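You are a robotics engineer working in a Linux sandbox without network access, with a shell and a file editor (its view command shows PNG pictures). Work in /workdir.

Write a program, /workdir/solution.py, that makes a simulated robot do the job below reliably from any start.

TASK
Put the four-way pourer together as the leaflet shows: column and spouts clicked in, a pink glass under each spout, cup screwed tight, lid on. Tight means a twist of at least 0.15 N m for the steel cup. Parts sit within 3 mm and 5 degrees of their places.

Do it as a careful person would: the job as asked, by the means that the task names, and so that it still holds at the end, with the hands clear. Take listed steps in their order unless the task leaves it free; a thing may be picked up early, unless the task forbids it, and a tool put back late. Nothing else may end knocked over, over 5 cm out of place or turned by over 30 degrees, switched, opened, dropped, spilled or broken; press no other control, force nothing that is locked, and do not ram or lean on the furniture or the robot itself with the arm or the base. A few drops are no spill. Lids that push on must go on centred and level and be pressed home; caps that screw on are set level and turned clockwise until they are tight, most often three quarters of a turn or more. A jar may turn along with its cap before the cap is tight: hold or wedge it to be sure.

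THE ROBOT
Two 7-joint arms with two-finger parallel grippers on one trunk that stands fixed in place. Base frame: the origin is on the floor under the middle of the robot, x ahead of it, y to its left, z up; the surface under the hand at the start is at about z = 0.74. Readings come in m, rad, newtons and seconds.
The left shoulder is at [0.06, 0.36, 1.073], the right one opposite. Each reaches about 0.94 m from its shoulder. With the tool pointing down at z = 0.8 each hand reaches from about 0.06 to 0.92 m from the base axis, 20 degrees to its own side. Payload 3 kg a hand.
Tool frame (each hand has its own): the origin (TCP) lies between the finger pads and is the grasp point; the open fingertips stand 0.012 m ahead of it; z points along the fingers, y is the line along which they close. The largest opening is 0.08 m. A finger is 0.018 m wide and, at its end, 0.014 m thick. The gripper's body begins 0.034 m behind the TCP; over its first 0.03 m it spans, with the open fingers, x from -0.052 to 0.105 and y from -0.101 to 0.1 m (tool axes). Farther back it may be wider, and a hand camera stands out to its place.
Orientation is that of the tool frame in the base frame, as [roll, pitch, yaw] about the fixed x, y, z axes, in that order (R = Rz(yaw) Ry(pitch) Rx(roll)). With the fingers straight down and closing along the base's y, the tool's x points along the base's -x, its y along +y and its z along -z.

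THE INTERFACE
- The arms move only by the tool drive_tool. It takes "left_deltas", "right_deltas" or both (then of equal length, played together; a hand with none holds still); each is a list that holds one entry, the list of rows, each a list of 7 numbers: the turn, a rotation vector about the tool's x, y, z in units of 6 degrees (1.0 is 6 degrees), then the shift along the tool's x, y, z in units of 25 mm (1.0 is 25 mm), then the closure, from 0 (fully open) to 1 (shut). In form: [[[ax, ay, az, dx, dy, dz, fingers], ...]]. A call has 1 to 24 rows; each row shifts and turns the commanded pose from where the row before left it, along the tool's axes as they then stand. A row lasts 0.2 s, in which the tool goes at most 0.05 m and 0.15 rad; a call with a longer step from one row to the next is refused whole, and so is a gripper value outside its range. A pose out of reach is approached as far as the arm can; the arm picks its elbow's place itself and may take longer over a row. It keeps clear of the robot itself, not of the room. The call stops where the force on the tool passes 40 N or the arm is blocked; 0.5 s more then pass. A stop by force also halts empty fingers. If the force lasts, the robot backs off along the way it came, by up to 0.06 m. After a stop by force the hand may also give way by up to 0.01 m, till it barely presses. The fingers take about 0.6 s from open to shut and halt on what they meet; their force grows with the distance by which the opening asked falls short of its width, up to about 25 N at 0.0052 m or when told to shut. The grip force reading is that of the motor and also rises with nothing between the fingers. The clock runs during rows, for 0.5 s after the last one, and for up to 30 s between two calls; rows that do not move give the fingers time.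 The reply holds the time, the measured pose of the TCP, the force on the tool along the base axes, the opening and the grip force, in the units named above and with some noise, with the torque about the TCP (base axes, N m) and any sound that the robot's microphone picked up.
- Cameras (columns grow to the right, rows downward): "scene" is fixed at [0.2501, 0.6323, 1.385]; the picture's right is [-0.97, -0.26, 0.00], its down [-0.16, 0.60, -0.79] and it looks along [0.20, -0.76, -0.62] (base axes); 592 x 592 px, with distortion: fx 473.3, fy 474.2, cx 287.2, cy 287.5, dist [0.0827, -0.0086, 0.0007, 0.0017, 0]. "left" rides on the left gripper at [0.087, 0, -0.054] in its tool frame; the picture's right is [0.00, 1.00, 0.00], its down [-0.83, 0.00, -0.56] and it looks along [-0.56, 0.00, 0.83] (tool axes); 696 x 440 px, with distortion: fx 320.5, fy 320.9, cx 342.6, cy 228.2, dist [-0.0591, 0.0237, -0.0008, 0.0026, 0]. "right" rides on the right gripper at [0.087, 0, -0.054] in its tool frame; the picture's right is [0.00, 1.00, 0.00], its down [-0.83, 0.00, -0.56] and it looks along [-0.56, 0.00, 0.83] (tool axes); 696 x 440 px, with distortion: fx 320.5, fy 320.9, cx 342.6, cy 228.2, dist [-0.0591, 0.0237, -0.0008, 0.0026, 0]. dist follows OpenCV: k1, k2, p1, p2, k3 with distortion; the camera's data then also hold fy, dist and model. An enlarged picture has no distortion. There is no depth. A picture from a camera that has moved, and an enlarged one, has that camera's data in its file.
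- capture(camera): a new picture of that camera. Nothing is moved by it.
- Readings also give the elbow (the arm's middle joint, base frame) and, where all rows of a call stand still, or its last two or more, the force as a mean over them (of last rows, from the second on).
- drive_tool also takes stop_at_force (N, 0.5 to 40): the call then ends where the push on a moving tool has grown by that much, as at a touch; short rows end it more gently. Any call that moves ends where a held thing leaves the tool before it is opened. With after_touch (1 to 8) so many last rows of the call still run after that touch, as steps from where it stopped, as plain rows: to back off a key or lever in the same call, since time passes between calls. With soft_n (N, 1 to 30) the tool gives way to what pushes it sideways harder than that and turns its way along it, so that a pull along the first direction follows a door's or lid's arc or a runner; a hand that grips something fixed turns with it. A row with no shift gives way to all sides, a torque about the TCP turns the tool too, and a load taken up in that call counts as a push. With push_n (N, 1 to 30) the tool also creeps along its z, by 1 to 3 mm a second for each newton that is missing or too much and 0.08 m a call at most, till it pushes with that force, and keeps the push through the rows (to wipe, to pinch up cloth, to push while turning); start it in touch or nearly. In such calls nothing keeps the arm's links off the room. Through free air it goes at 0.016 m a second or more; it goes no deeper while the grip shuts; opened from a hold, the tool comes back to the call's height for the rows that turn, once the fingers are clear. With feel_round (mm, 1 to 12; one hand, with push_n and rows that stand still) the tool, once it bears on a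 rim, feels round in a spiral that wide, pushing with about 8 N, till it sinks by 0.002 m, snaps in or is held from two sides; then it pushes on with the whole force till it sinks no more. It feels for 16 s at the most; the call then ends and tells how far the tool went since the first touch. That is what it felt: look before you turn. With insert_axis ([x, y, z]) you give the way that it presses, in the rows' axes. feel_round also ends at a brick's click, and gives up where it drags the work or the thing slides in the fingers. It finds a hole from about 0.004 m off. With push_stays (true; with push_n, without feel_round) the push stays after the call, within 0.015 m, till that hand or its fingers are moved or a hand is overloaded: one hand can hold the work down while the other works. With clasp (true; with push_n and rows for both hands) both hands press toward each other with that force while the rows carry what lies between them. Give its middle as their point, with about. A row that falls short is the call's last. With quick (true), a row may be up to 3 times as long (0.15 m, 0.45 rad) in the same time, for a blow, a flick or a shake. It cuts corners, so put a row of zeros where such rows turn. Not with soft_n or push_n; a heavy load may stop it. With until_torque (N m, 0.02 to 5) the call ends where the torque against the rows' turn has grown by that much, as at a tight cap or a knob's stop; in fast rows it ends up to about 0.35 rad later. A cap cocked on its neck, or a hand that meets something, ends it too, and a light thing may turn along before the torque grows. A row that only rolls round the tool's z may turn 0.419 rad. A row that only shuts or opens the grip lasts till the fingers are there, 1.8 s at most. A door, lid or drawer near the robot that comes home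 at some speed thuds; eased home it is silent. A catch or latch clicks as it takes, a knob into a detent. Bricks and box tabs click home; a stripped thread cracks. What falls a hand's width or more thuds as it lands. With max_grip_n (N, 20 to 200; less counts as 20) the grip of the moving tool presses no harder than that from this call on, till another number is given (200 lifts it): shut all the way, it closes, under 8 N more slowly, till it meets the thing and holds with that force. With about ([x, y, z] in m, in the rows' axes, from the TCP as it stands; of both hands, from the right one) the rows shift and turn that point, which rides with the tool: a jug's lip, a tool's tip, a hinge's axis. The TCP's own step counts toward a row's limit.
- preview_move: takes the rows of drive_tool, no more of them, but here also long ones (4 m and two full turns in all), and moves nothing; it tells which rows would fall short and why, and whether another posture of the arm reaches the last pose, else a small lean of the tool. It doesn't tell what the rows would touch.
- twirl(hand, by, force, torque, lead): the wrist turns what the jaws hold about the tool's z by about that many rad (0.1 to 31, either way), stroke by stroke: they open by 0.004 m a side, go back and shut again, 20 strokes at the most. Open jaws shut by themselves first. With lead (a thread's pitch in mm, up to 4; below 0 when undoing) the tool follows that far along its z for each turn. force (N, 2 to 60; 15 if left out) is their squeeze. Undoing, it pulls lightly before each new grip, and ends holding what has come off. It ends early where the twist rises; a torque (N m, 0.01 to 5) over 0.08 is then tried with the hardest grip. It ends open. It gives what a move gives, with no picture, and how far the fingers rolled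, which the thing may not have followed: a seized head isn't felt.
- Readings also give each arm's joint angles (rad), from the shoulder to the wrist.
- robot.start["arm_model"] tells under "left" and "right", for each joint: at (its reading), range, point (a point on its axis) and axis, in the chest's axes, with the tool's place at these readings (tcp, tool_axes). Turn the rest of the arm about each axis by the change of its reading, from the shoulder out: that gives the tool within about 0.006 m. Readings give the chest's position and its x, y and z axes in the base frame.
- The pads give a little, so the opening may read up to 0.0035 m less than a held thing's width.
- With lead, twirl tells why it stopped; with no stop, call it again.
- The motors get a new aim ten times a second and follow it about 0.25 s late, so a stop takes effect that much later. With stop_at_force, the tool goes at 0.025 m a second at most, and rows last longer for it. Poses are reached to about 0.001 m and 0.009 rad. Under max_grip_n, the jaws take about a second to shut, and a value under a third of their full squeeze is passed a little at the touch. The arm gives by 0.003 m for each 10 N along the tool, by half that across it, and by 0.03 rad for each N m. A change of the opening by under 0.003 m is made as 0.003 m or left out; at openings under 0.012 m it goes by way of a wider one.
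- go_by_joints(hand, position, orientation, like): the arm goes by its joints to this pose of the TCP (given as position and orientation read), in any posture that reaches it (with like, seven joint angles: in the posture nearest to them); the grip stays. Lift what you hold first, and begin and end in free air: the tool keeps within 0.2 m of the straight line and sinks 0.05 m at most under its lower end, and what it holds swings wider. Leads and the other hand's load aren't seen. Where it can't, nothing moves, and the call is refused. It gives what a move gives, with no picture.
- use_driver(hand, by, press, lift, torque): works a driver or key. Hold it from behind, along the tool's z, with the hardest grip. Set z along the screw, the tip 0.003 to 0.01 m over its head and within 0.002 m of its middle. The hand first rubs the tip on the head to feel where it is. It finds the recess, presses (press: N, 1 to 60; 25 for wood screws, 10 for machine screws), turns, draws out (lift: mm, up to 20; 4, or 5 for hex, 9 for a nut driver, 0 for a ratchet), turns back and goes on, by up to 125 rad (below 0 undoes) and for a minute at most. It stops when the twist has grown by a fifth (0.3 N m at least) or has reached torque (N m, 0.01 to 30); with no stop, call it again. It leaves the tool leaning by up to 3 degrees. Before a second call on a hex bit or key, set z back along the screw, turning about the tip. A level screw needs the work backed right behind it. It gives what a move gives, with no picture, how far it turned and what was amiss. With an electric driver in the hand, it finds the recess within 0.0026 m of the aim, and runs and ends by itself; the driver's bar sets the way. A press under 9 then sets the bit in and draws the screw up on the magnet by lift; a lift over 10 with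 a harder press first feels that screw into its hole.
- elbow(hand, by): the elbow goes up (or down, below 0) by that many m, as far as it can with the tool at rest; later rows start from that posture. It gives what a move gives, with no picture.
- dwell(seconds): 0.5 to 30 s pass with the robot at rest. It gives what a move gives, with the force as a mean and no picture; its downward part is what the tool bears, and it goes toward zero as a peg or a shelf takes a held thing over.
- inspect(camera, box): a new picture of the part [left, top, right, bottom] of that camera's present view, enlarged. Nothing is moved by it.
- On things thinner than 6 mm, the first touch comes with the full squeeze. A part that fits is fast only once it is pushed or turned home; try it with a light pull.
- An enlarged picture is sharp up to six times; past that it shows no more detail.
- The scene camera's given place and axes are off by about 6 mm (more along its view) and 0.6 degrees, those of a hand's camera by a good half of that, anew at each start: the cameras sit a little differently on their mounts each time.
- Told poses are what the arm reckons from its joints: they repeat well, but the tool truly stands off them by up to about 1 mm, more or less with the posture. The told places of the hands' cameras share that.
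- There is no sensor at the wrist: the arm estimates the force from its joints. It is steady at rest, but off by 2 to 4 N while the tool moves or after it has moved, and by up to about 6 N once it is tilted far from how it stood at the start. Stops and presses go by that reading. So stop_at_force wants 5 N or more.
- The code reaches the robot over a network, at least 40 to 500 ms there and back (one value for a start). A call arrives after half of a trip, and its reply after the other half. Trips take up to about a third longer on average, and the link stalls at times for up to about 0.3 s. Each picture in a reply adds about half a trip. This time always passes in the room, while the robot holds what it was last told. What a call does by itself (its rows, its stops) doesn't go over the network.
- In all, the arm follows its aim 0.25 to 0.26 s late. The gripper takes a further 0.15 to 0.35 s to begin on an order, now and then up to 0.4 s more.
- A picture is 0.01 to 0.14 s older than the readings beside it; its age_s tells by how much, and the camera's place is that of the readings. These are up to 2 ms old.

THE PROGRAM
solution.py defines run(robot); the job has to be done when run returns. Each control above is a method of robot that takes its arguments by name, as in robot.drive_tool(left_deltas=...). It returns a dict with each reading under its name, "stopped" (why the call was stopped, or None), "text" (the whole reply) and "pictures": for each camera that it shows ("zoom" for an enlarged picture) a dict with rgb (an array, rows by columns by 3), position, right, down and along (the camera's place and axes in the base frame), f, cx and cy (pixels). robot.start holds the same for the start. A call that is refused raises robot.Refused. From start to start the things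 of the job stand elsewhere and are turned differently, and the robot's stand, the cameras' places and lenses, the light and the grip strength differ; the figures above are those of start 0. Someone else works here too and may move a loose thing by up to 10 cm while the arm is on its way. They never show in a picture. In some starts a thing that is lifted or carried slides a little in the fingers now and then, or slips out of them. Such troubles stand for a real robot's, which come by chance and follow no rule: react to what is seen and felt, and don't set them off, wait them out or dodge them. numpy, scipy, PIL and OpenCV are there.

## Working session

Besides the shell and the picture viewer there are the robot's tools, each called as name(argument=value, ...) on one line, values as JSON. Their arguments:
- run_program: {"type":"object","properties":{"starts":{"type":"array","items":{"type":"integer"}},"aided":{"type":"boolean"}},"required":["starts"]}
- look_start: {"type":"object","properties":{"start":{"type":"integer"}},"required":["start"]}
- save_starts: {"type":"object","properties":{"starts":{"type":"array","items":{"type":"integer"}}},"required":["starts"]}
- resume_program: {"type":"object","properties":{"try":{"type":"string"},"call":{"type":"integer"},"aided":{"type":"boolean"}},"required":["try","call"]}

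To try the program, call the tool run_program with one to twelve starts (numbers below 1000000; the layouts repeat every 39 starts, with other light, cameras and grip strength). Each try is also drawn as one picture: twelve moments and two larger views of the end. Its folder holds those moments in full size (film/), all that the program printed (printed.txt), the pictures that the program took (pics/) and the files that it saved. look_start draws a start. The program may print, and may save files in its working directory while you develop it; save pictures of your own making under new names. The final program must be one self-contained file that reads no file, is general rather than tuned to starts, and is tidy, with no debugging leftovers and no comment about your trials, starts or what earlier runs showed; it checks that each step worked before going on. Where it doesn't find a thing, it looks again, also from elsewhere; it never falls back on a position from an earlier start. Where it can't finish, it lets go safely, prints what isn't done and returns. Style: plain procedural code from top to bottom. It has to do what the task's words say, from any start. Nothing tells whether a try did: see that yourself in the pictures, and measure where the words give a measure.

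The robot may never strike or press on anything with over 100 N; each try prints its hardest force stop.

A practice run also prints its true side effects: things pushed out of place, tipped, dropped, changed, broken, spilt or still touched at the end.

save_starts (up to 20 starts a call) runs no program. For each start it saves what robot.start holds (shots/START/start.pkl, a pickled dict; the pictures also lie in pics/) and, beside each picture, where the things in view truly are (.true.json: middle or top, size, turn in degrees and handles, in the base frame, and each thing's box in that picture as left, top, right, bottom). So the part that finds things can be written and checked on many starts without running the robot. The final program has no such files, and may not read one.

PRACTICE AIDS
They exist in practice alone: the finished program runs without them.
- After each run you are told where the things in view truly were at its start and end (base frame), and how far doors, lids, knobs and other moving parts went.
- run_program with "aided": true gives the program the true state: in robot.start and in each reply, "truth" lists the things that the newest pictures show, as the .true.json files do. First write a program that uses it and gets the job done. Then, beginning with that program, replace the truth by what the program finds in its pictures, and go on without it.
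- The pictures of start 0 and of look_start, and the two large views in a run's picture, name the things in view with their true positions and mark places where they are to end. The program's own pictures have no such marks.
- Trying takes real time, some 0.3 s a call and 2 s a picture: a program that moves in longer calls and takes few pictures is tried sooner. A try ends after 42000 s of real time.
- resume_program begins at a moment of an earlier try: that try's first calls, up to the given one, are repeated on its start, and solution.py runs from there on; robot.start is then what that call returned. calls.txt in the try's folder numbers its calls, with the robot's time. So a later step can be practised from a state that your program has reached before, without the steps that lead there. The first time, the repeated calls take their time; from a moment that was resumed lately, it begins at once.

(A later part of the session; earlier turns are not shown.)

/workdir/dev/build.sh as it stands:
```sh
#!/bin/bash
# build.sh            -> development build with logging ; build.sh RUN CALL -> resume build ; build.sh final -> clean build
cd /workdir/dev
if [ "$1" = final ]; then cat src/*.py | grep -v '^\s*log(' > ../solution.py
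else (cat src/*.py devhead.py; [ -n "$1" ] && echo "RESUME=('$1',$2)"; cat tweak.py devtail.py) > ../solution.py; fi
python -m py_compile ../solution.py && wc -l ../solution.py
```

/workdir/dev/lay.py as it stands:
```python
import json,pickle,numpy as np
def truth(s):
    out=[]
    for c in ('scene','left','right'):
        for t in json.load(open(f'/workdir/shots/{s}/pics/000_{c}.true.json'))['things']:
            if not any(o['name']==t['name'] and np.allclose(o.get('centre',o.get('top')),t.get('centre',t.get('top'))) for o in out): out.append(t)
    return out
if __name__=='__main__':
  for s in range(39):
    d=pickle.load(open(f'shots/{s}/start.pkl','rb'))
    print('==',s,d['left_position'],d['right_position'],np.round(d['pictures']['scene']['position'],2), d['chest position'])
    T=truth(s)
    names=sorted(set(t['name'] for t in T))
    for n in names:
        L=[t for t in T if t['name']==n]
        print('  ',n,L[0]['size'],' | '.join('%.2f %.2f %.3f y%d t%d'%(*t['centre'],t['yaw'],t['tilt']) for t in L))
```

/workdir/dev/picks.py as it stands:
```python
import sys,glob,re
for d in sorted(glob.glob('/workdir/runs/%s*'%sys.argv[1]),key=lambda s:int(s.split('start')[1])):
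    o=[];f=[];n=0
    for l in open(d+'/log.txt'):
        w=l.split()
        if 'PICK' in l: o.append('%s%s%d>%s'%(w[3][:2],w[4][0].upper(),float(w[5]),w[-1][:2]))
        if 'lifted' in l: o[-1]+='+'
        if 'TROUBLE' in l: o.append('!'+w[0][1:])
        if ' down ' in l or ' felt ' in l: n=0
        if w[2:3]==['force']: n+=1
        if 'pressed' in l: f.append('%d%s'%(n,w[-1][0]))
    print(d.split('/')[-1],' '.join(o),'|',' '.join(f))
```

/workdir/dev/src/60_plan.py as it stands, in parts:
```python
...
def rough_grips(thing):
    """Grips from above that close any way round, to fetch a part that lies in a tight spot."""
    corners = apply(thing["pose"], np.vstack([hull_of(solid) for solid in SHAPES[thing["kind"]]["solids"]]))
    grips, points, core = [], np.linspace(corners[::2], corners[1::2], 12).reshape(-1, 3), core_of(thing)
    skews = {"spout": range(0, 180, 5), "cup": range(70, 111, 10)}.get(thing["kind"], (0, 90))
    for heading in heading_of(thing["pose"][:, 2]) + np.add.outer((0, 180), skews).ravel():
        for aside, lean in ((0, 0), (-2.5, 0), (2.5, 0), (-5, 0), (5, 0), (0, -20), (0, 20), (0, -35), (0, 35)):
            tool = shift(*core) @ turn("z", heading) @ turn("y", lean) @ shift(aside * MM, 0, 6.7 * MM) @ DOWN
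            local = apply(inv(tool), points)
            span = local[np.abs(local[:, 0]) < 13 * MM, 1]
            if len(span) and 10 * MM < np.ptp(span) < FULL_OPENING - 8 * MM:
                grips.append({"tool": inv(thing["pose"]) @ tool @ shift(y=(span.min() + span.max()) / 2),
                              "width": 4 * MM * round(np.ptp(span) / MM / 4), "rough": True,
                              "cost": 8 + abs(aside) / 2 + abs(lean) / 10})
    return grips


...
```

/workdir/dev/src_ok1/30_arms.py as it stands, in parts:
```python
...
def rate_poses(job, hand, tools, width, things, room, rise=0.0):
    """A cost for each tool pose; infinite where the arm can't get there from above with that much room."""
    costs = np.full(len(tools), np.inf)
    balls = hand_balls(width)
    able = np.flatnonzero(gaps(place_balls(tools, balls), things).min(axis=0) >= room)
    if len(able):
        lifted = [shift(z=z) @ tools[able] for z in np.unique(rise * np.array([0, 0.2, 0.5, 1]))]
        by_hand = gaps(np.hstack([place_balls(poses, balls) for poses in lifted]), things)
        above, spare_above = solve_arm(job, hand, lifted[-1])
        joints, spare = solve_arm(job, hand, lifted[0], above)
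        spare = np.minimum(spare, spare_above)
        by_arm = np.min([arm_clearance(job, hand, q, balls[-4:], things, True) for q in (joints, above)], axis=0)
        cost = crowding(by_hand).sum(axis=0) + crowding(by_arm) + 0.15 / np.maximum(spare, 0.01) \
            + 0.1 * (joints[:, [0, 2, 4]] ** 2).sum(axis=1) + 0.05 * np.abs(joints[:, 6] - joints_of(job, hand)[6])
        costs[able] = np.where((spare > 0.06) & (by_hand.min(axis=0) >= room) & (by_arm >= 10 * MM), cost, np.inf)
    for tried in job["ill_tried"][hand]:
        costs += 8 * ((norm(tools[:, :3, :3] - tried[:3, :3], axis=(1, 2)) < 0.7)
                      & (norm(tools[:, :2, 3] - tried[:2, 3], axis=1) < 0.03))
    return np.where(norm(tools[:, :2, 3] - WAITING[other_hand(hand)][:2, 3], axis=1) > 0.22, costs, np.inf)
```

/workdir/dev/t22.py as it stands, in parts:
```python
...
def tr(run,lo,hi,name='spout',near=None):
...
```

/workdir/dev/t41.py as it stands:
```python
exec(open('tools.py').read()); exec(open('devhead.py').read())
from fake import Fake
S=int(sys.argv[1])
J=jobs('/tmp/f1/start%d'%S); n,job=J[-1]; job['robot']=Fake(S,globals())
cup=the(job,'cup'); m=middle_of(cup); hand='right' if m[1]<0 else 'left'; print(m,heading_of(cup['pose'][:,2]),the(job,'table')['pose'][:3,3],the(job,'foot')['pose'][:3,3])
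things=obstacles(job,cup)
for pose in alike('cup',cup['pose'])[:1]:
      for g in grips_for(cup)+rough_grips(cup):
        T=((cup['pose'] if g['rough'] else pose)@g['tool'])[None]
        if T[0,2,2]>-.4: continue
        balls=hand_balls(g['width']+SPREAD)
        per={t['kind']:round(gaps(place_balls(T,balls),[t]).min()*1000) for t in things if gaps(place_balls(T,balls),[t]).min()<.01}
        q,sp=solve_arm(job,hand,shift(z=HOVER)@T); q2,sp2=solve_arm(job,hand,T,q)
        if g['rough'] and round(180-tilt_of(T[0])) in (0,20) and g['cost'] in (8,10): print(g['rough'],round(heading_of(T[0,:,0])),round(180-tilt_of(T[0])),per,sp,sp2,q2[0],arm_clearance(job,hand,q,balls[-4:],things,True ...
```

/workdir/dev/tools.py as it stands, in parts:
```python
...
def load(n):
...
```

```bash
cd /workdir/dev; export OMP_NUM_THREADS=1; sed -i 's/"cup": range(70, 111, 10)/"cup": range(-20, 21, 10)/' src/60_plan.py; ./build.sh; python t41.py 14 | head -30; (timeout 500 python t20.py 1 "[14,37]" > /tmp/a.txt 2>&1 &  timeout 500 python t20.py 2 "[11]" > /tmp/b.txt 2>&1; wait); cat /tmp/a.txt /tmp/b.txt | uniq -c | cut -c5-200; python - <<'EOF'
from lay import truth
for s in range(39):
    T=truth(s); c=[t for t in T if t['name']=='square column'][0]['centre']
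    for t in T:
        if t['name']=='steel cup' and t['tilt']>10: print(s,t['centre'][:2],'wall %.2f'%(t['centre'][1]-(c[1]-.72)),t['yaw'],t['tilt'],end=' | ')
EOF
```

```text
1650 ../solution.py
[ 0.32 -0.42  0.77] -97.96022117651333 [ 0.58 -0.13  0.74] [ 0.39 -0.12  0.74]
True 62 0 {} [-1.] [-1.] [-0.28  0.12 -0.02  3.04 -0.04 -0.06  1.8 ] [2.56] [2.56]
True 62 20 {} [-1.] [-1.] [-0.62  0.12  0.31  2.91 -1.15  0.42  2.08] [-25.63] [-25.63]
True 62 20 {} [-1.] [0.12] [-0.03  0.12 -0.21  2.92  1.53  0.36  0.31] [2.56] [2.56]
True 72 0 {} [-1.] [-1.] [-0.28  0.12 -0.03  3.04 -0.06 -0.06  1.63] [2.56] [2.56]
True 72 20 {} [-1.] [-1.] [-0.63  0.12  0.31  2.92 -1.31  0.4   2.08] [-36.82] [-36.82]
True 72 20 {} [-1.] [0.12] [-0.04  0.12 -0.22  2.92  1.36  0.38  0.29] [2.56] [2.56]
True 82 0 {} [-1.] [-1.] [-0.28  0.12 -0.03  3.04 -0.06 -0.06  1.46] [2.56] [2.56]
True 82 20 {} [-1.] [-1.] [-0.58  0.12  0.24  2.92 -1.47  0.37  2.08] [-49.02] [-49.02]
True 82 20 {} [0.] [0.12] [-0.06  0.12 -0.21  2.92  1.19  0.4   0.27] [3.6] [3.6]
True 92 0 {} [-1.] [-1.] [-0.28  0.12 -0.03  3.04 -0.06 -0.06  1.29] [2.56] [2.56]
True 92 20 {} [-1.] [-1.] [-0.5   0.12  0.15  2.92 -1.65  0.34  2.08] [-60.71] [-60.71]
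True 92 20 {} [0.03] [0.13] [-0.09  0.12 -0.19  2.91  1.03  0.42  0.25] [11.66] [11.66]
True 102 0 {} [-1.] [-1.] [-0.28  0.12 -0.03  3.04 -0.07 -0.06  1.12] [2.56] [2.56]
True 102 20 {} [-1.] [-1.] [-0.42  0.12  0.06  2.91 -1.83  0.31  2.08] [-69.94] [-69.94]
True 102 20 {} [0.05] [0.13] [-0.11  0.12 -0.18  2.9   0.87  0.43  0.22] [19.69] [19.69]
True -118 0 {} [-1.] [-1.] [-0.27  0.12 -0.05  3.04 -0.11 -0.06 -1.3 ] [2.56] [2.56]
True -118 20 {} [-1.] [0.12] [ 0.01  0.12 -0.24  2.92  1.53  0.37 -2.83] [2.56] [2.56]
True -118 20 {} [0.02] [0.12] [-0.2   0.12 -0.09  2.92 -1.1   0.37 -0.29] [-33.12] [-33.12]
True -108 0 {} [-1.] [-1.] [-0.27  0.12 -0.06  3.04 -0.11 -0.06 -1.47] [2.56] [2.56]
True -108 20 {} [-1.] [0.12] [-0.01  0.12 -0.25  2.92  1.36  0.39 -2.85] [2.56] [2.56]
True -108 20 {} [-1.] [0.12] [-0.23  0.12 -0.08  2.92 -1.28  0.36 -0.3 ] [-47.19] [-47.19]
True -98 0 {} [-1.] [-1.] [-0.27  0.12 -0.06  3.04 -0.11 -0.06 -1.64] [2.56] [2.56]
True -98 20 {} [0.] [0.12] [-0.03  0.12 -0.24  2.91  1.2   0.4  -2.87] [3.28] [3.28]
True -98 20 {} [-1.] [0.12] [-0.24  0.12 -0.09  2.92 -1.46  0.33 -0.31] [-56.09] [-56.09]
True -88 0 {} [-1.] [-1.] [-0.27  0.12 -0.06  3.04 -0.12 -0.06 -1.81] [2.56] [2.56]
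True -88 20 {} [0.03] [0.13] [-0.06  0.12 -0.22  2.91  1.03  0.42 -2.9 ] [11.43] [11.43]
True -88 20 {} [-1.] [0.12] [-0.24  0.12 -0.1   2.91 -1.65  0.31 -0.31] [-64.38] [-64.38]
True -78 0 {} [-1.] [-1.] [-0.27  0.12 -0.06  3.04 -0.12 -0.06 -1.99] [2.56] [2.56]
True -78 20 {} [0.05] [0.13] [-0.09  0.13 -0.21  2.9   0.88  0.44 -2.93] [19.53] [19.53]
  1 14 70s 173 11 spL>ta27R Trouble: there is no way to carry the cup
 10 Trouble: there is no way to carry the cup
  1 Not done: the cup and all after it.
  1 37 16s 308 20 spR>ra16 cuR>ta21R 
  1 11 12s 293 19 spL>ta25R spR>ra15 cuR>ta17R 
0 [0.554, -0.294] wall 0.34 119.0 73 | 1 [0.862, -0.34] wall 0.24 178.0 73 | 2 [0.585, -0.268] wall 0.27 175.0 73 | 3 [0.647, -0.322] wall 0.26 -148.0 73 | 4 [0.618, -0.29] wall 0.29 -87.0 73 | 5 [0.609, -0.133] wall 0.40 -88.0 73 | 6 [0.455, -0.39] wall 0.19 -80.0 73 | 7 [0.75, -0.386] wall 0.15 -86.0 73 | 8 [0.512, -0.276] wall 0.26 -161.0 73 | 9 [0.637, -0.321] wall 0.21 -18.0 73 | 10 [0.64, -0.11] wall 0.47 -69.0 73 | 11 [0.456, -0.442] wall 0.09 -83.0 73 | 12 [0.583, -0.263] wall 0.27 -89.0 73 | 13 [0.48, -0.253] wall 0.28 141.0 73 | 14 [0.318, -0.421] wall 0.16 -168.0 70 | 15 [0.638, -0.501] wall 0.13 -80.0 73 | 16 [0.661, -0.277] wall 0.31 -46.0 73 | 17 [0.413, -0.388] wall 0.25 144.0 73 | 18 [0.698, -0.373] wall 0.21 156.0 73 | 19 [0.518, -0.215] wall 0.32 2.0 73 | 20 [0.68, -0.393] wall 0.14 -9.0 73 | 21 [0.65, -0.306] wall 0.28 -150.0 73 | 22 [0.69, -0.427] wall 0.11 111.0 73 | 23 [0.713, -0.355] wall 0.28 -19.0 73 | 24 [0.467, -0.212] wall 0.32 168.0 73 | 25 [0.793, -0.389] wall 0.19 46.0 73 | 26 [0.642, -0.24] wall 0.29 97.0 73 | 27 [0.806, -0.415] wall 0.12 1.0 73 | 28 [0.376, -0.151] wall 0.43 -144.0 73 | 29 [0.589, -0.233] wall 0.30 35.0 73 | 30 [0.465, -0.366] wall 0.17 3.0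 73 | 31 [0.527, -0.288] wall 0.30 96.0 73 | 32 [0.297, -0.234] wall 0.35 -128.0 73 | 33 [0.401, -0.021] wall 0.51 94.0 73 | 34 [0.594, -0.291] wall 0.24 -98.0 73 | 35 [0.687, -0.382] wall 0.20 -90.0 73 | 36 [0.597, -0.381] wall 0.20 71.0 73 | 37 [0.456, -0.457] wall 0.08 -158.0 70 | 38 [0.66, -0.405] wall 0.13 -93.0 73 | 
```

```bash
cd /workdir/dev; export OMP_NUM_THREADS=1; sed -i 's/(spare > 0.06)/(spare > 0.04)/' src/30_arms.py; ./build.sh; timeout 200 python t20.py 1 "[14]" | uniq -c; cp -r src src_ok2; nohup sh -c 'for s in 3 4 5 6; do python t20.py $s "range(39)"; done' > /tmp/plan.txt 2>&1 &
```

```text
1650 ../solution.py
      1 14 11s 270 18 cuR>ta16R spL>ta27R 
```

run_program(starts=[22,23,24,25,26,27,28,29], aided=true)

```text
start 22: the program ran to its end; ended at 878 s after 511 calls; force stops 0; side effects: none; picture: runs/026_start22/film.png
truly, at the start (base frame, m): pourer foot middle [0.482, -0.044, 0.761], turned 155.0 degrees; red cross piece middle [0.654, 0.229, 0.746], turned -119.0 degrees; pink shot glass middle [0.454, -0.221, 0.772], turned -138.0 degrees; pink shot glass middle [0.757, -0.254, 0.772], turned 28.0 degrees; pink shot glass middle [0.577, -0.231, 0.772], turned -10.0 degrees; pink shot glass middle [0.523, -0.464, 0.772], turned 132.0 degrees; red lid middle [0.485, -0.351, 0.754], turned -70.0 degrees; square column middle [0.493, 0.186, 0.801], turned -90.0 degrees; spout middle [0.711, -0.079, 0.749], turned 28.0 degrees; spout middle [0.493, 0.328, 0.749], turned 64.0 degrees; spout middle [0.352, 0.244, 0.749], turned 132.0 degrees; spout middle [0.659, 0.014, 0.749], turned 19.0 degrees; steel cup middle [0.69, -0.427, 0.768], turned 111.0 degrees; pourer leaflet middle [0.914, 0.045, 0.873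], turned -92.0 degrees; shot glass middle [0.853, -0.378, 0.772], turned 164.0 degrees; shot glass middle [0.853, -0.316, 0.772], turned 127.0 degrees
truly, at the end (base frame, m): pourer foot middle [0.479, -0.044, 0.761], turned 156.0 degrees; red cross piece middle [0.478, -0.044, 0.856], turned -114.0 degrees; pink shot glass middle [0.424, -0.02, 0.786], turned -27.0 degrees; pink shot glass middle [0.455, -0.097, 0.786], turned 72.0 degrees; pink shot glass middle [0.504, 0.011, 0.786], turned 101.0 degrees; pink shot glass middle [0.532, -0.068, 0.786], turned 41.0 degrees; red lid middle [0.479, -0.044, 0.938], turned -1.0 degrees; square column middle [0.479, -0.044, 0.818], turned -113.0 degrees; spout middle [0.533, -0.069, 0.861], turned 101.0 degrees; spout middle [0.424, -0.02, 0.861], turned -36.0 degrees; spout middle [0.503, 0.01, 0.861], turned 169.0 degrees; spout middle [0.454, -0.099, 0.861], turned -33.0 degrees; steel cup middle [0.479, -0.044, 0.897], turned 135.0 degrees
Trouble: the cross slipped out of the fingers
The pourer is complete.

start 23: the program ran to its end; ended at 906 s after 527 calls; force stops 0; side effects: none; picture: runs/026_start23/film.png
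truly, at the start (base frame, m): pourer foot middle [0.583, -0.184, 0.761], turned -90.0 degrees; red cross piece middle [0.624, 0.122, 0.746], turned -7.0 degrees; pink shot glass middle [0.435, -0.351, 0.772], turned 169.0 degrees; pink shot glass middle [0.431, -0.491, 0.772], turned -110.0 degrees; pink shot glass middle [0.719, -0.059, 0.772], turned 33.0 degrees; pink shot glass middle [0.615, -0.396, 0.772], turned 174.0 degrees; red lid middle [0.731, -0.439, 0.754], turned -94.0 degrees; square column middle [0.493, 0.086, 0.801], turned -90.0 degrees; spout middle [0.741, 0.05, 0.749], turned 97.0 degrees; spout middle [0.444, -0.134, 0.749], turned 91.0 degrees; spout middle [0.57, -0.04, 0.749], turned -180.0 degrees; spout middle [0.65, -0.053, 0.749], turned 171.0 degrees; steel cup middle [0.713, -0.355, 0.768], turned -19.0 degrees
truly, at the end (base frame, m): pourer foot middle [0.582, -0.186, 0.761], turned -90.0 degrees; red cross piece middle [0.582, -0.185, 0.856], turned -90.0 degrees; pink shot glass middle [0.583, -0.245, 0.786], turned 101.0 degrees; pink shot glass middle [0.582, -0.125, 0.786], turned 25.0 degrees; pink shot glass middle [0.642, -0.185, 0.786], turned 32.0 degrees; pink shot glass middle [0.522, -0.184, 0.786], turned -142.0 degrees; red lid middle [0.582, -0.185, 0.938], turned -65.0 degrees; square column middle [0.582, -0.186, 0.818], turned -90.0 degrees; spout middle [0.582, -0.245, 0.861], turned -98.0 degrees; spout middle [0.642, -0.185, 0.861], turned 77.0 degrees; spout middle [0.522, -0.185, 0.861], turned -126.0 degrees; spout middle [0.582, -0.125, 0.861], turned -10.0 degrees; steel cup middle [0.582, -0.186, 0.897], turned 54.0 degrees
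Trouble: the spout doesn't go into its place
Trouble: the spout doesn't go into its place
The pourer is complete.

start 24: the program ran to its end; ended at 878 s after 477 calls; force stops 0; side effects: none; picture: runs/026_start24/film.png
truly, at the start (base frame, m): pourer foot middle [0.685, -0.111, 0.761], turned -85.0 degrees; red cross piece middle [0.761, 0.123, 0.746], turned 84.0 degrees; pink shot glass middle [0.816, -0.425, 0.772], turned 59.0 degrees; pink shot glass middle [0.496, -0.092, 0.772], turned -4.0 degrees; pink shot glass middle [0.634, -0.37, 0.772], turned -85.0 degrees; pink shot glass middle [0.563, -0.318, 0.772], turned 78.0 degrees; red lid middle [0.796, -0.323, 0.754], turned 23.0 degrees; square column middle [0.593, 0.186, 0.801], turned -90.0 degrees; spout middle [0.609, 0.058, 0.749], turned 104.0 degrees; spout middle [0.486, 0.313, 0.749], turned 72.0 degrees; spout middle [0.611, 0.293, 0.749], turned 39.0 degrees; spout middle [0.678, 0.265, 0.749], turned -150.0 degrees; steel cup middle [0.467, -0.212, 0.768], turned 168.0 degrees; shot glass middle [0.953, -0.316, 0.772], turned 127.0 degrees; shot glass middle [0.953, -0.254, 0.772], turned 90.0 degrees; shot glass middle [0.953, -0.378, 0.772], turned 164.0 degrees
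truly, at the end (base frame, m): pourer foot middle [0.685, -0.112, 0.761], turned -85.0 degrees; red cross piece middle [0.684, -0.111, 0.856], turned 95.0 degrees; pink shot glass middle [0.625, -0.116, 0.786], turned 176.0 degrees; pink shot glass middle [0.68, -0.051, 0.786], turned -46.0 degrees; pink shot glass middle [0.744, -0.107, 0.786], turned -101.0 degrees; pink shot glass middle [0.691, -0.171, 0.786], turned 60.0 degrees; red lid middle [0.685, -0.111, 0.938], turned 27.0 degrees; square column middle [0.685, -0.112, 0.818], turned -175.0 degrees; spout middle [0.679, -0.051, 0.861], turned -43.0 degrees; spout middle [0.625, -0.117, 0.861], turned -144.0 degrees; spout middle [0.69, -0.171, 0.861], turned 93.0 degrees; spout middle [0.744, -0.106, 0.861], turned 178.0 degrees; steel cup middle [0.685, -0.112, 0.897], turned -3.0 degrees
Trouble: the glass slipped out of the fingers
The pourer is complete.

start 25: the program ran to its end; ended at 1315 s after 681 calls; force stops 0; side effects: none; picture: runs/026_start25/film.png
truly, at the start (base frame, m): pourer foot middle [0.541, -0.139, 0.761], turned -83.0 degrees; red cross piece middle [0.66, 0.092, 0.746], turned 0.0 degrees; pink shot glass middle [0.648, -0.305, 0.772], turned 126.0 degrees; pink shot glass middle [0.529, -0.351, 0.772], turned -143.0 degrees; pink shot glass middle [0.636, -0.377, 0.772], turned 0.0 degrees; pink shot glass middle [0.438, -0.309, 0.772], turned 127.0 degrees; red lid middle [0.726, -0.502, 0.754], turned -106.0 degrees; square column middle [0.543, 0.136, 0.801], turned -90.0 degrees; spout middle [0.587, 0.207, 0.749], turned -6.0 degrees; spout middle [0.585, 0.273, 0.749], turned 147.0 degrees; spout middle [0.436, 0.241, 0.749], turned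 174.0 degrees; spout middle [0.525, 0.014, 0.749], turned 122.0 degrees; steel cup middle [0.793, -0.389, 0.768], turned 46.0 degrees
truly, at the end (base frame, m): pourer foot middle [0.541, -0.139, 0.761], turned -83.0 degrees; red cross piece middle [0.54, -0.138, 0.856], turned -83.0 degrees; pink shot glass middle [0.481, -0.145, 0.786], turned 177.0 degrees; pink shot glass middle [0.534, -0.079, 0.786], turned -25.0 degrees; pink shot glass middle [0.601, -0.13, 0.786], turned 95.0 degrees; pink shot glass middle [0.547, -0.198, 0.786], turned 44.0 degrees; red lid middle [0.541, -0.138, 0.938], turned 18.0 degrees; square column middle [0.541, -0.139, 0.818], turned -83.0 degrees; spout middle [0.481, -0.145, 0.861], turned -123.0 degrees; spout middle [0.533, -0.079, 0.861], turned -93.0 degrees; spout middle [0.547, -0.198, 0.861], turned 19.0 degrees; spout middle [0.6, -0.131, 0.861], turned -2.0 degrees; steel cup middle [0.541, -0.139, 0.897], turned 142.0 degrees
Trouble: the spout slipped out of the fingers
Trouble: the spout has something in the hand's way
Trouble: the spout isn't where it was
The pourer is complete.

start 26: the program ran to its end; ended at 877 s after 471 calls; force stops 0; side effects: none; picture: runs/026_start26/film.png
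truly, at the start (base frame, m): pourer foot middle [0.666, -0.059, 0.761], turned 89.0 degrees; red cross piece middle [0.671, 0.248, 0.746], turned -173.0 degrees; pink shot glass middle [0.517, -0.194, 0.772], turned 94.0 degrees; pink shot glass middle [0.766, -0.402, 0.772], turned 131.0 degrees; pink shot glass middle [0.727, -0.303, 0.772], turned 47.0 degrees; pink shot glass middle [0.484, -0.294, 0.772], turned -16.0 degrees; red lid middle [0.575, -0.357, 0.754], turned -151.0 degrees; square column middle [0.543, 0.186, 0.801], turned -90.0 degrees; spout middle [0.412, 0.24, 0.749], turned 67.0 degrees; spout middle [0.42, 0.315, 0.749], turned 54.0 degrees; spout middle [0.414, 0.06, 0.749], turned 171.0 degrees; spout middle [0.582, 0.117, 0.749], turned -166.0 degrees; steel cup middle [0.642, -0.24, 0.768], turned 97.0 degrees; pourer leaflet middle [0.919, 0.058, 0.873], turned -89.0 degrees
truly, at the end (base frame, m): pourer foot middle [0.665, -0.06, 0.761], turned 88.0 degrees; red cross piece middle [0.665, -0.06, 0.856], turned 178.0 degrees; pink shot glass middle [0.667, -0.001, 0.786], turned 114.0 degrees; pink shot glass middle [0.606, -0.058, 0.786], turned 150.0 degrees; pink shot glass middle [0.724, -0.062, 0.786], turned 111.0 degrees; pink shot glass middle [0.664, -0.119, 0.786], turned -86.0 degrees; red lid middle [0.665, -0.06, 0.938], turned -126.0 degrees; square column middle [0.665, -0.06, 0.818], turned 178.0 degrees; spout middle [0.667, 0.0, 0.861], turned -78.0 degrees; spout middle [0.663, -0.12, 0.861], turned 98.0 degrees; spout middle [0.725, -0.062, 0.861], turned 12.0 degrees; spout middle [0.605, -0.058, 0.861], turned -105.0 degrees; steel cup middle [0.665, -0.06, 0.897], turned 60.0 degrees
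The pourer is complete.

start 27: the program ran to its end; ended at 1376 s after 686 calls; force stops 0; side effects: none; picture: runs/026_start27/film.png
truly, at the start (base frame, m): pourer foot middle [0.634, -0.033, 0.761], turned 85.0 degrees; red cross piece middle [0.67, 0.244, 0.746], turned -91.0 degrees; pink shot glass middle [0.475, 0.058, 0.772], turned -8.0 degrees; pink shot glass middle [0.79, -0.26, 0.772], turned 10.0 degrees; pink shot glass middle [0.554, -0.204, 0.772], turned -115.0 degrees; pink shot glass middle [0.439, -0.042, 0.772], turned 154.0 degrees; red lid middle [0.683, -0.28, 0.754], turned -145.0 degrees; square column middle [0.543, 0.186, 0.801], turned -90.0 degrees; spout middle [0.509, 0.28, 0.749], turned -100.0 degrees; spout middle [0.402, 0.279, 0.749], turned 176.0 degrees; spout middle [0.612, 0.125, 0.749], turned 129.0 degrees; spout middle [0.412, 0.072, 0.749], turned -161.0 degrees; steel cup middle [0.806, -0.415, 0.768], turned 1.0 degrees
truly, at the end (base frame, m): pourer foot middle [0.631, -0.034, 0.761], turned 87.0 degrees; red cross piece middle [0.63, -0.034, 0.856], turned -92.0 degrees; pink shot glass middle [0.628, -0.092, 0.786], turned -12.0 degrees; pink shot glass middle [0.69, -0.038, 0.786], turned 163.0 degrees; pink shot glass middle [0.572, -0.031, 0.786], turned -28.0 degrees; pink shot glass middle [0.635, 0.027, 0.786], turned 150.0 degrees; red lid middle [0.631, -0.034, 0.938], turned -97.0 degrees; square column middle [0.631, -0.034, 0.818], turned -93.0 degrees; spout middle [0.628, -0.094, 0.861], turned 48.0 degrees; spout middle [0.571, -0.032, 0.861], turned -15.0 degrees; spout middle [0.69, -0.037, 0.861], turned -142.0 degrees; spout middle [0.633, 0.026, 0.861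], turned 60.0 degrees; steel cup middle [0.631, -0.034, 0.897], turned 86.0 degrees
Trouble: the spout isn't where it was
Trouble: the cup slipped out of the fingers
Trouble: the cup isn't where it was
Trouble: the cup isn't where it was
Trouble: the cup isn't where it was
Trouble: the cup isn't where it was
The pourer is complete.

start 28: the program ran to its end; ended at 1277 s after 638 calls; force stops 1, the hardest at 40 N; side effects: pourer spout0 on the floor; picture: runs/026_start28/film.png
truly, at the start (base frame, m): pourer foot middle [0.621, -0.205, 0.761], turned -176.0 degrees; red cross piece middle [0.637, 0.059, 0.746], turned 2.0 degrees; pink shot glass middle [0.479, -0.084, 0.772], turned -98.0 degrees; pink shot glass middle [0.48, -0.373, 0.772], turned -50.0 degrees; pink shot glass middle [0.455, -0.277, 0.772], turned 128.0 degrees; pink shot glass middle [0.607, -0.384, 0.772], turned 95.0 degrees; red lid middle [0.488, -0.491, 0.754], turned 150.0 degrees; square column middle [0.493, 0.136, 0.801], turned -90.0 degrees; spout middle [0.376, 0.165, 0.749], turned -128.0 degrees; spout middle [0.559, 0.196, 0.749], turned 1.0 degrees; spout middle [0.395, -0.045, 0.749], turned 110.0 degrees; spout middle [0.727, -0.053, 0.749], turned -101.0 degrees; steel cup middle [0.376, -0.151, 0.768], turned -144.0 degrees; pourer leaflet middle [0.904, -0.004, 0.873], turned -90.0 degrees; shot glass middle [0.853, -0.304, 0.772], turned 90.0 degrees
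truly, at the end (base frame, m): pourer foot middle [0.621, -0.205, 0.761], turned -176.0 degrees; red cross piece middle [0.637, 0.059, 0.746], turned 2.0 degrees; pink shot glass middle [0.373, -0.228, 0.772], turned -122.0 degrees; pink shot glass middle [0.48, -0.373, 0.772], turned -50.0 degrees; pink shot glass middle [0.455, -0.277, 0.772], turned 128.0 degrees; pink shot glass middle [0.607, -0.384, 0.772], turned 95.0 degrees; red lid middle [0.488, -0.491, 0.754], turned 150.0 degrees; square column middle [0.621, -0.205, 0.818], turned -175.0 degrees; spout middle [0.343, -0.187, 0.009], turned 98.0 degrees; spout middle [0.427, 0.067, 0.765], turned -54.0 degrees; spout middle [0.427, 0.113, 0.765], turned 81.0 degrees; spout middle [0.428, 0.206, 0.765], turned 17.0 degrees; steel cup middle [0.692, 0.256, 0.775], turned 90.0 degrees
Trouble: the spout isn't where it was
Trouble: the spout has something in the hand's way
Trouble: the spout has something in the hand's way
Trouble: the spout has something in the hand's way
Trouble: the spout has something in the hand's way
Trouble: the spout isn't where it was
Trouble: not found: spout
Trouble: not found: spout
Trouble: not found: spout
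Trouble: not found: spout
Trouble: not found: spout
Not done: the glass and all after it.

start 29: the program ran to its end; ended at 882 s after 489 calls; force stops 0; side effects: none; picture: runs/026_start29/film.png
truly, at the start (base frame, m): pourer foot middle [0.637, -0.007, 0.761], turned 93.0 degrees; red cross piece middle [0.673, 0.232, 0.746], turned -84.0 degrees; pink shot glass middle [0.655, -0.321, 0.772], turned -89.0 degrees; pink shot glass middle [0.479, -0.25, 0.772], turned 87.0 degrees; pink shot glass middle [0.584, -0.352, 0.772], turned 92.0 degrees; pink shot glass middle [0.559, -0.482, 0.772], turned -127.0 degrees; red lid middle [0.655, -0.469, 0.754], turned 80.0 degrees; square column middle [0.543, 0.186, 0.801], turned -90.0 degrees; spout middle [0.459, -0.142, 0.749], turned 108.0 degrees; spout middle [0.477, 0.007, 0.749], turned 163.0 degrees; spout middle [0.428, 0.224, 0.749], turned 133.0 degrees; spout middle [0.472, -0.062, 0.749], turned -147.0 degrees; steel cup middle [0.589, -0.233, 0.768], turned 35.0 degrees
truly, at the end (base frame, m): pourer foot middle [0.637, -0.007, 0.761], turned 94.0 degrees; red cross piece middle [0.637, -0.007, 0.856], turned -87.0 degrees; pink shot glass middle [0.634, 0.053, 0.786], turned 26.0 degrees; pink shot glass middle [0.577, -0.01, 0.786], turned 157.0 degrees; pink shot glass middle [0.697, -0.003, 0.786], turned 117.0 degrees; pink shot glass middle [0.639, -0.066, 0.786], turned 79.0 degrees; red lid middle [0.637, -0.007, 0.938], turned -5.0 degrees; square column middle [0.637, -0.007, 0.818], turned -86.0 degrees; spout middle [0.697, -0.004, 0.861], turned 143.0 degrees; spout middle [0.634, 0.053, 0.861], turned 170.0 degrees; spout middle [0.64, -0.067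, 0.861], turned 102.0 degrees; spout middle [0.577, -0.01, 0.861], turned -98.0 degrees; steel cup middle [0.637, -0.007, 0.897], turned -35.0 degrees
Trouble: the spout isn't where it was
The pourer is complete.
```

```bash
cd /workdir/dev; python picks.py 026; ./L 026_start28 'PICK|TROUBLE|examine|propped|> |width' 210 | sed -n 8,75p
```

```text
026_start22 coR3>fo+ spR16>ra+ spL9>ra+ spR21>ta+ spL10>ra+ spL14>ra+ cuR10>ta+ cuL4>ta+ glR4>fo+ glR4>fo+ glR4>fo+ glR4>fo+ crL6>co+ !327 crL6>co+ cuL3>cr+ spR8>cr+ spR8>cr+ spL8>cr+ spR8>cr+ liR5>cu+ | 1T 3T 2T 2T 1T 2F
026_start23 coR3>fo+ spL10>ra+ spL11>ra+ spL18>ta+ spL9>ra+ cuR6>ta+ spL19>ta+ spL9>ra+ glR4>fo+ glR4>fo+ glR4>fo+ glR4>fo+ crL6>co+ cuR4>cr+ spR8>cr+ !381 !392 spR8>cr+ spR7>cr+ spL8>cr+ spR7>cr+ liR5>cu+ | 2T 2T 3T 2T 2T 2F
026_start24 coR3>fo+ spR10>ra+ cuR5>ta+ spL12>ra+ spL24>ta+ spL9>ra+ spL10>ra+ glR4>fo !219 glR4>fo+ glR4>fo+ glR4>fo+ glR4>fo+ crL6>co+ cuR3>cr+ spR8>cr+ spR8>cr+ spL8>cr+ spR8>cr+ liR5>cu+ | 2T 2T 3T 2T 3T 2F
026_start25 coL3>fo+ spL23>ta+ spL28>ta+ !126 spR23>ta !196 spR13>ra !255 spR23>ta+ spR11>ra+ cuR5>ta+ spL8>ra+ spL9>ra+ spL9>ra+ glR4>fo+ glR4>fo+ glR4>fo+ glR4>fo+ crL6>co+ cuR3>cr+ spL8>cr+ spR8>cr+ spR7>cr+ spL8>cr+ liR5>cu+ | 2T 1T 1T 2T 1T 2F
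026_start26 coR3>fo+ cuR7>ta+ spL26>ta+ spL9>ra+ spL11>ra+ spR21>ta+ spL11>ra+ spL10>ra+ glL4>fo+ glR4>fo+ glR4>fo+ glR4>fo+ crL6>co+ cuL3>cr+ spR8>cr+ spR7>cr+ spL8>cr+ spR8>cr+ liR5>cu+ | 1T 1T 2T 2T 2T 2F
026_start27 coL3>fo+ spL19>ta !100 spL19>ta+ spL8>ra+ spL11>ra+ spL35>ta+ spL9>ra+ spR22>ta+ spL10>ra+ cuR5>ta+ glR4>fo+ glR4>fo+ glL4>fo+ glR4>fo+ crL6>co+ cuR3>cr+ !391 cuR3>cr !418 cuR3>cr !448 cuL3>cr cuR3>cr !476 cuL3>cr !502 cuL3>cr cuL3>cr+ spR7>cr+ spR8>cr+ spL8>cr+ spR7>cr+ liR5>cu+ | 2T 2T 2T 1T 2T 2F
026_start28 coR3>fo+ spL9>ra+ cuL5>ta+ spL20>ta !147 spL9>ra !177 spR9>ra !208 spL17>ra !236 spR17>ra !263 spL18>ta+ spL9>ra+ spL14>ra+ spR28>ta+ spL9>ra !371 !438 !471 !533 !582 !636 | 2T
026_start29 coL3>fo+ spR11>ra+ spL10>ra+ cuR10>ta+ spR28>ta !160 spR23>ta+ spR12>ra+ spL11>ra+ glR5>fo+ glR4>fo+ glR4>fo+ glR4>fo+ crL6>co+ cuL3>cr+ spR8>cr+ spR7>cr+ spL8>cr+ spR8>cr+ liR5>cu+ | 1T 3T 2T 2T 4T 2F
[72 144] examine spout [0.38 0.16 0.75] [-0. -0. 0.06 0.13 0.32 0.] [0.76 0.76 0.76 0.45 0.45] ERR [-0.1 1. 0.6] tilt 91/91 
[75 148] examine spout [0.4 -0.04 0.75] [0. 0. -0.99 -0.75 -0.01 0.] [0.69 0.69 0.4 0.38 0.37] ERR [-0.8 0.3 0.6] tilt 91/91 
[75 148] PICK column right 3.399 lean 0 tilt 0 0.024 [0.49 0.14 0.8] to foot
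[78 157] examine column [0.49 0.14 0.8] [0. 0. 0.32 0.64 -0.21 0.] [0.75] ERR [0.4 -0. 1.1] tilt 0/0 
[91 178] > drive_tool stopped in row 14: TOUCH
[94 187] > drive_tool heard: snap
[97 191] PICK spout left 9.979 lean 60 tilt 31 0.018 [0.72 -0.05 0.75] to rack
[101 199] examine spout [0.72 -0.05 0.75] [0. 0. -0.91 -0.63 -0.69 0.] [0.66 0.66 0.66 0.55 0.54] ERR [0.5 0.1 0.6] tilt 91/91 
[113 222] > drive_tool stopped in row 11: TOUCH
[114 235] > drive_tool the left went: [-0.0019, 0.0014, -0.0056] | stopped in row 14: it sank and bears again, or is held from two sides
[118 239] examine spout [0.43 0.21 0.77] [0. 0. 0.21 0.22 1.28 0.] [0.89] ERR [0.5 0.3 0.4] tilt 0/0 
[118 239] PICK cup left 5.787 lean 60 tilt 13 0.056 [0.39 -0.14 0.77] to table
[123 248] examine cup [0.39 -0.14 0.77] [-0. 0. -0.73 -0.41 0.58 0.] [0.6 0.21 0.17 0.15 0.15] ERR [0.3 -0.3 0.] tilt 73/73 
[138 275] > drive_tool stopped in row 8: TOUCH
[141 278] examine cup [0.69 0.26 0.79] [0. 0. 0. 0.34 1.13 0.] [0.6] ERR [0.1 1.7 0.4] tilt 0/0 
[141 278] PICK spout left 20.273 lean 105 tilt 14 0.018 [0.4 -0.04 0.75] to table
[147 289] examine spout [0.4 -0.04 0.75] [0. -0. -1.55 -0.45 -0.55 0.] [0.07 0.06 0.06 0.06 0.06] ERR [-19. 57.3 0.6] tilt 91/91 
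[147 289] TROUBLE the spout isn't where it was
[170 330] examine spout [0.4 -0.1 0.75] [0. 0. -0.33 -0.16 -0.33 0.] [0.64 0.64 0.45 0.44 0.44] ERR [0.1 -0.1 0.6] tilt 91/91 
[170 330] PICK spout left 9.111 lean 30 tilt 61 0.018 [0.4 -0.1 0.75] to rack
[174 340] examine spout [0.4 -0.1 0.75] [0. 0. -0.66 -1.36 0.19 0.] [0.7 0.7 0.48 0.48 0.46] ERR [-1.2 0.3 0.6] tilt 91/91 
[177 346] > drive_tool stopped in row 1: TOUCH
[177 346] TROUBLE the spout has something in the hand's way
[201 389] examine spout [0.4 -0.1 0.75] [0. 0. 4.36 1.02 2.79 0.] [0.64 0.64 0.44 0.44 0.42] ERR [-0.1 0.1 0.6] tilt 91/91 
[201 389] PICK spout right 9.166 lean 30 tilt 61 0.018 [0.4 -0.1 0.75] to rack
[205 397] examine spout [0.4 -0.1 0.75] [0. 0. -0.22 -0.54 0.28 0.] [0.76 0.76 0.49 0.49 0.45] ERR [-0.6 0.5 0.6] tilt 91/91 
[208 403] > drive_tool stopped in row 1: TOUCH
[208 403] TROUBLE the spout has something in the hand's way
[228 449] examine spout [0.4 -0.1 0.75] [0. -0. 0.22 1.52 -0.01 0.] [0.66 0.66 0.65 0.45 0.45] ERR [0.3 -0.4 0.6] tilt 91/91 
[228 449] PICK spout left 17.109 lean 30 tilt 61 0.018 [0.4 -0.1 0.75] to rack
[233 462] examine spout [0.4 -0.1 0.75] [-0. 0. -0.91 -1.51 0.08 0.] [0.7 0.7 0.7 0.49 0.48] ERR [-1.1 -0. 0.6] tilt 91/91 
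[236 468] > drive_tool stopped in row 1: TOUCH
[236 468] TROUBLE the spout has something in the hand's way
[257 506] examine spout [0.4 -0.1 0.75] [-0. -0. 0.67 0.82 0.66 0.] [0.62 0.62 0.45 0.44 0.44] ERR [0.2 0.1 0.6] tilt 91/91 
[257 506] PICK spout right 17.167 lean 30 tilt 61 0.018 [0.4 -0.1 0.75] to rack
[260 514] examine spout [0.4 -0.1 0.75] [0. -0. -0.34 -0.7 0.32 0.] [0.77 0.77 0.46 0.46 0.46] ERR [-0.5 0.5 0.6] tilt 91/91 
[263 521] > drive_tool stopped in row 1: the force on the tool passed its limit at 40 N (the readings are from after the stop)
[263 521] TROUBLE the spout has something in the hand's way
[287 569] examine spout [0.4 -0.1 0.75] [-0. 0. 0.84 0.31 0.93 0.] [0.66 0.66 0.44 0.44 0.43] ERR [0.3 0.2 0.6] tilt 91/91 
[287 569] PICK spout left 18.612 lean 90 tilt 1 0.018 [0.4 -0.1 0.75] to table
[292 582] examine spout [0.4 -0.1 0.75] [0. 0. -1.03 0.3 -0.69 0.] [0.63 0.63 0.63 0.53 0.53] ERR [0.7 -0.1 0.6] tilt 91/91 
[305 602] > drive_tool stopped in row 8: TOUCH
[308 606] examine spout [0.38 -0.16 0.75] [-0. 0. 0.64 -1.55 0.65 0.] [0.67 0.67 0.52 0.52 0.4] ERR [-0.4 -0.3 0.6] tilt 91/91 
[308 606] PICK spout left 9.117 lean 30 tilt 61 0.018 [0.38 -0.16 0.75] to rack
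[312 614] examine spout [0.38 -0.16 0.75] [0. -0. 0.13 -0.75 -0.03 0.] [0.67 0.67 0.67 0.47 0.47] ERR [-1.1 -0.4 0.6] tilt 91/91 
[324 638] > drive_tool stopped in row 15: TOUCH
[327 641] examine spout [0.43 0.11 0.77] [0. 0. -0.05 -0.39 -0.04 0.] [0.71] ERR [0.1 0.1 0.8] tilt 0/0 
[327 641] PICK spout left 14.279 lean 45 tilt 46 0.018 [0.56 0.19 0.75] to rack
[331 650] examine spout [0.56 0.19 0.75] [-0. -0. 0.1 -0.76 -0.06 0.] [0.6 0.59 0.58 0.35 0.35] ERR [0. -0.4 0.6] tilt 91/91 
[343 674] > drive_tool stopped in row 14: TOUCH
[346 677] examine spout [0.43 0.07 0.77] [0. 0. -0.02 0.26 -0.5 0.] [0.63] ERR [0.6 -0.3 0.7] tilt 0/0 
[346 677] PICK spout right 28.159 lean 91 tilt 0 0.032 [0.38 0.16 0.75] to table
[352 692] examine spout [0.38 0.16 0.75] [-0. -0. 0.96 0.18 -0.27 0.] [0.72 0.71 0.71 0.55 0.53] ERR [0.3 0.9 0.6] tilt 91/91 
[364 713] > drive_tool stopped in row 7: TOUCH
[367 716] examine spout [0.38 -0.16 0.75] [-0. 0. 13.41 5.33 4.34 0.] [0.67 0.67 0.49 0.49 0.25] ERR [0. -0.6 0.6] tilt 91/91 
[367 716] PICK spout left 9.745 lean 30 tilt 61 0.018 [0.39 -0.17 0.75] to rack
[370 728] > go_by_joints heard: thud, thud
[371 728] examine spout [0.39 -0.17 0.75] [-0. -0. 3.2 -10.41 -9.88 0.] [0.2 0.18 0.17 0.15 0.14] ERR [-39.1 -241.4 -15.4] tilt 91/0 
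[371 728] TROUBLE the spout isn't where it was
[390 767] examine glass [0.48 -0.09 0.77] [0. 0. 0.15 -2.25 0.68 0.] [0.04] ERR [102.3 143.6 0.4] tilt 0/0 
[393 778] examine spout [0.92 0.22 0.75] [-0. -0. -95.93 -32.4 28.1 0.] [0.18 0.16 0.14 0.13 0.12] ERR [483.6 12. -15.4] tilt 91/0 
[398 787] examine spout [0.94 0.22 0.75] [-0. 0. -3.03 0.01 -3.52 0.] [0.33 0.3 0.23 0.17 0.17] ERR [511.5 0.1 -15.4] tilt 91/0 
[402 799] examine spout [0.4 -0.23 0.75] [0. 0. -0.15 1.07 0.09 0.] [0.14] ERR [-28.3 -300.4 -6.6] tilt 180/0 
[405 803] examine spout [0.48 -0.29 0.75] [-0. 0. 0.24 0.72 3.27 0.] [0.19] ERR [56.2 -351.2 -6.6] tilt 180/0 
[411 813] propped spout [0.7 -0.13 0.77] [0.29 0.26 0.24 0.24 0.22] ERR [278.9 -184.5 -4.] tilt 91/0
[417 824] propped spout [0.68 -0.12 0.77] [0.43 0.41 0.23 0.23 0.19] ERR [252.9 -194.1 -10.8] tilt 89/0
[423 834] propped spout [0.71 -0.16 0.77] [0.2 0.17 0.17 0.16 0.14] ERR [281.8 -229.8 27.2] tilt 91/0
[426 842] examine spout [0.7 -0.12 0.77] [0. -0. -0.15 -0.23 -1.27 0.] [0.16] ERR [268.4 -185.6 15.2] tilt 180/0 
```

```bash
cd /workdir/dev; cat t22.py; cat > tr.py <<'EOF'
# tr.py RUNDIR [name filter] : truth changes over the calls
import sys,pickle,numpy as np
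f=open('/workdir/runs/%s/rec.pkl'%sys.argv[1],'rb'); seen=[]; n=-1; a,b=(int(sys.argv[3]),int(sys.argv[4])) if len(sys.argv)>3 else (0,9999)
while True:
    try: name,kw,r=pickle.load(f)
    except EOFError: break
    n+=1
    for t in r.get('truth') or []:
        if sys.argv[2] in t['name'] and not any(s['name']==t['name'] and np.linalg.norm(np.array(s['centre'])-t['centre'])<.003 for s in seen):
            seen.append(t)
            if a<=n<=b: print(n,t['name'],t['centre'],t['tilt'])
EOF
python tr.py 026_start28 pink; ./L 026_start28 'glimpse glass|pink' | head -24
```

```text
exec(open('tools.py').read())
import sys
def tr(run,lo,hi,name='spout',near=None):
    f=open(rundir(run)+'/rec.pkl','rb'); i=0
    while True:
        try: n,kw,r=pickle.load(f)
        except EOFError: break
        if lo<=i<=hi:
            s=''
            if 'left_position' in r: s='L %s w%.4f R %s w%.4f'%(r['left_position'],r['left_width'],r['right_position'],r['right_width'])
            print(i,n,s,r.get('heard',''))
            for t in r.get('truth') or []:
                if t['name']==name and (near is None or norm(np.array(t['centre'][:2])-near)<.05): print('      ',t['centre'],t['tilt'],t['yaw'])
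        i+=1
if __name__=='__main__':
    tr((17,0),223,231,near=[.38,.06]); tr((17,2),109,117,near=[.43,.12]); tr((17,4),195,205,near=[.38,.07]); tr((17,4),277,285,near=[.37,.2])
    for s in (0,2,4):
        n,j=jobs(rundir((17,s)))[-1]; print(s, apply(j['things'][2]['pose'],np.c_[RACK_HOLES,[25]*4]*MM).round(4).tolist())
0 pink shot glass [0.479, -0.084, 0.772] 0
0 pink shot glass [0.48, -0.373, 0.772] 0
0 pink shot glass [0.455, -0.277, 0.772] 0
0 pink shot glass [0.607, -0.384, 0.772] 0
369 pink shot glass [0.373, -0.228, 0.772] 0
== 026_start28
[60 117] pink [52.08 45.06 44.15 35.84 9.85 8.57 6.83 6.61 6.28 6.19 5.88 5.7 5.24 3.94 3.65 3.55]
[167 324] glimpse glass None 0.592
[167 324] glimpse glass None 0.624
[167 324] glimpse glass None 0.596
[167 324] glimpse glass None 0.634
[198 383] glimpse glass None 0.641
[198 383] glimpse glass None 0.642
[198 383] glimpse glass None 0.63
[198 383] glimpse glass None 0.66
[226 444] glimpse glass None 0.632
[226 444] glimpse glass None 0.639
[226 444] glimpse glass None 0.598
[226 444] glimpse glass None 0.642
[255 502] glimpse glass None 0.617
[255 502] glimpse glass None 0.637
[255 502] glimpse glass None 0.593
[255 502] glimpse glass None 0.63
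[284 562] glimpse glass None 0.613
[284 562] glimpse glass None 0.651
[284 562] glimpse glass None 0.599
[284 562] glimpse glass None 0.592
[387 762] glimpse glass None 0.008
[390 767] glimpse glass None 0.642
```

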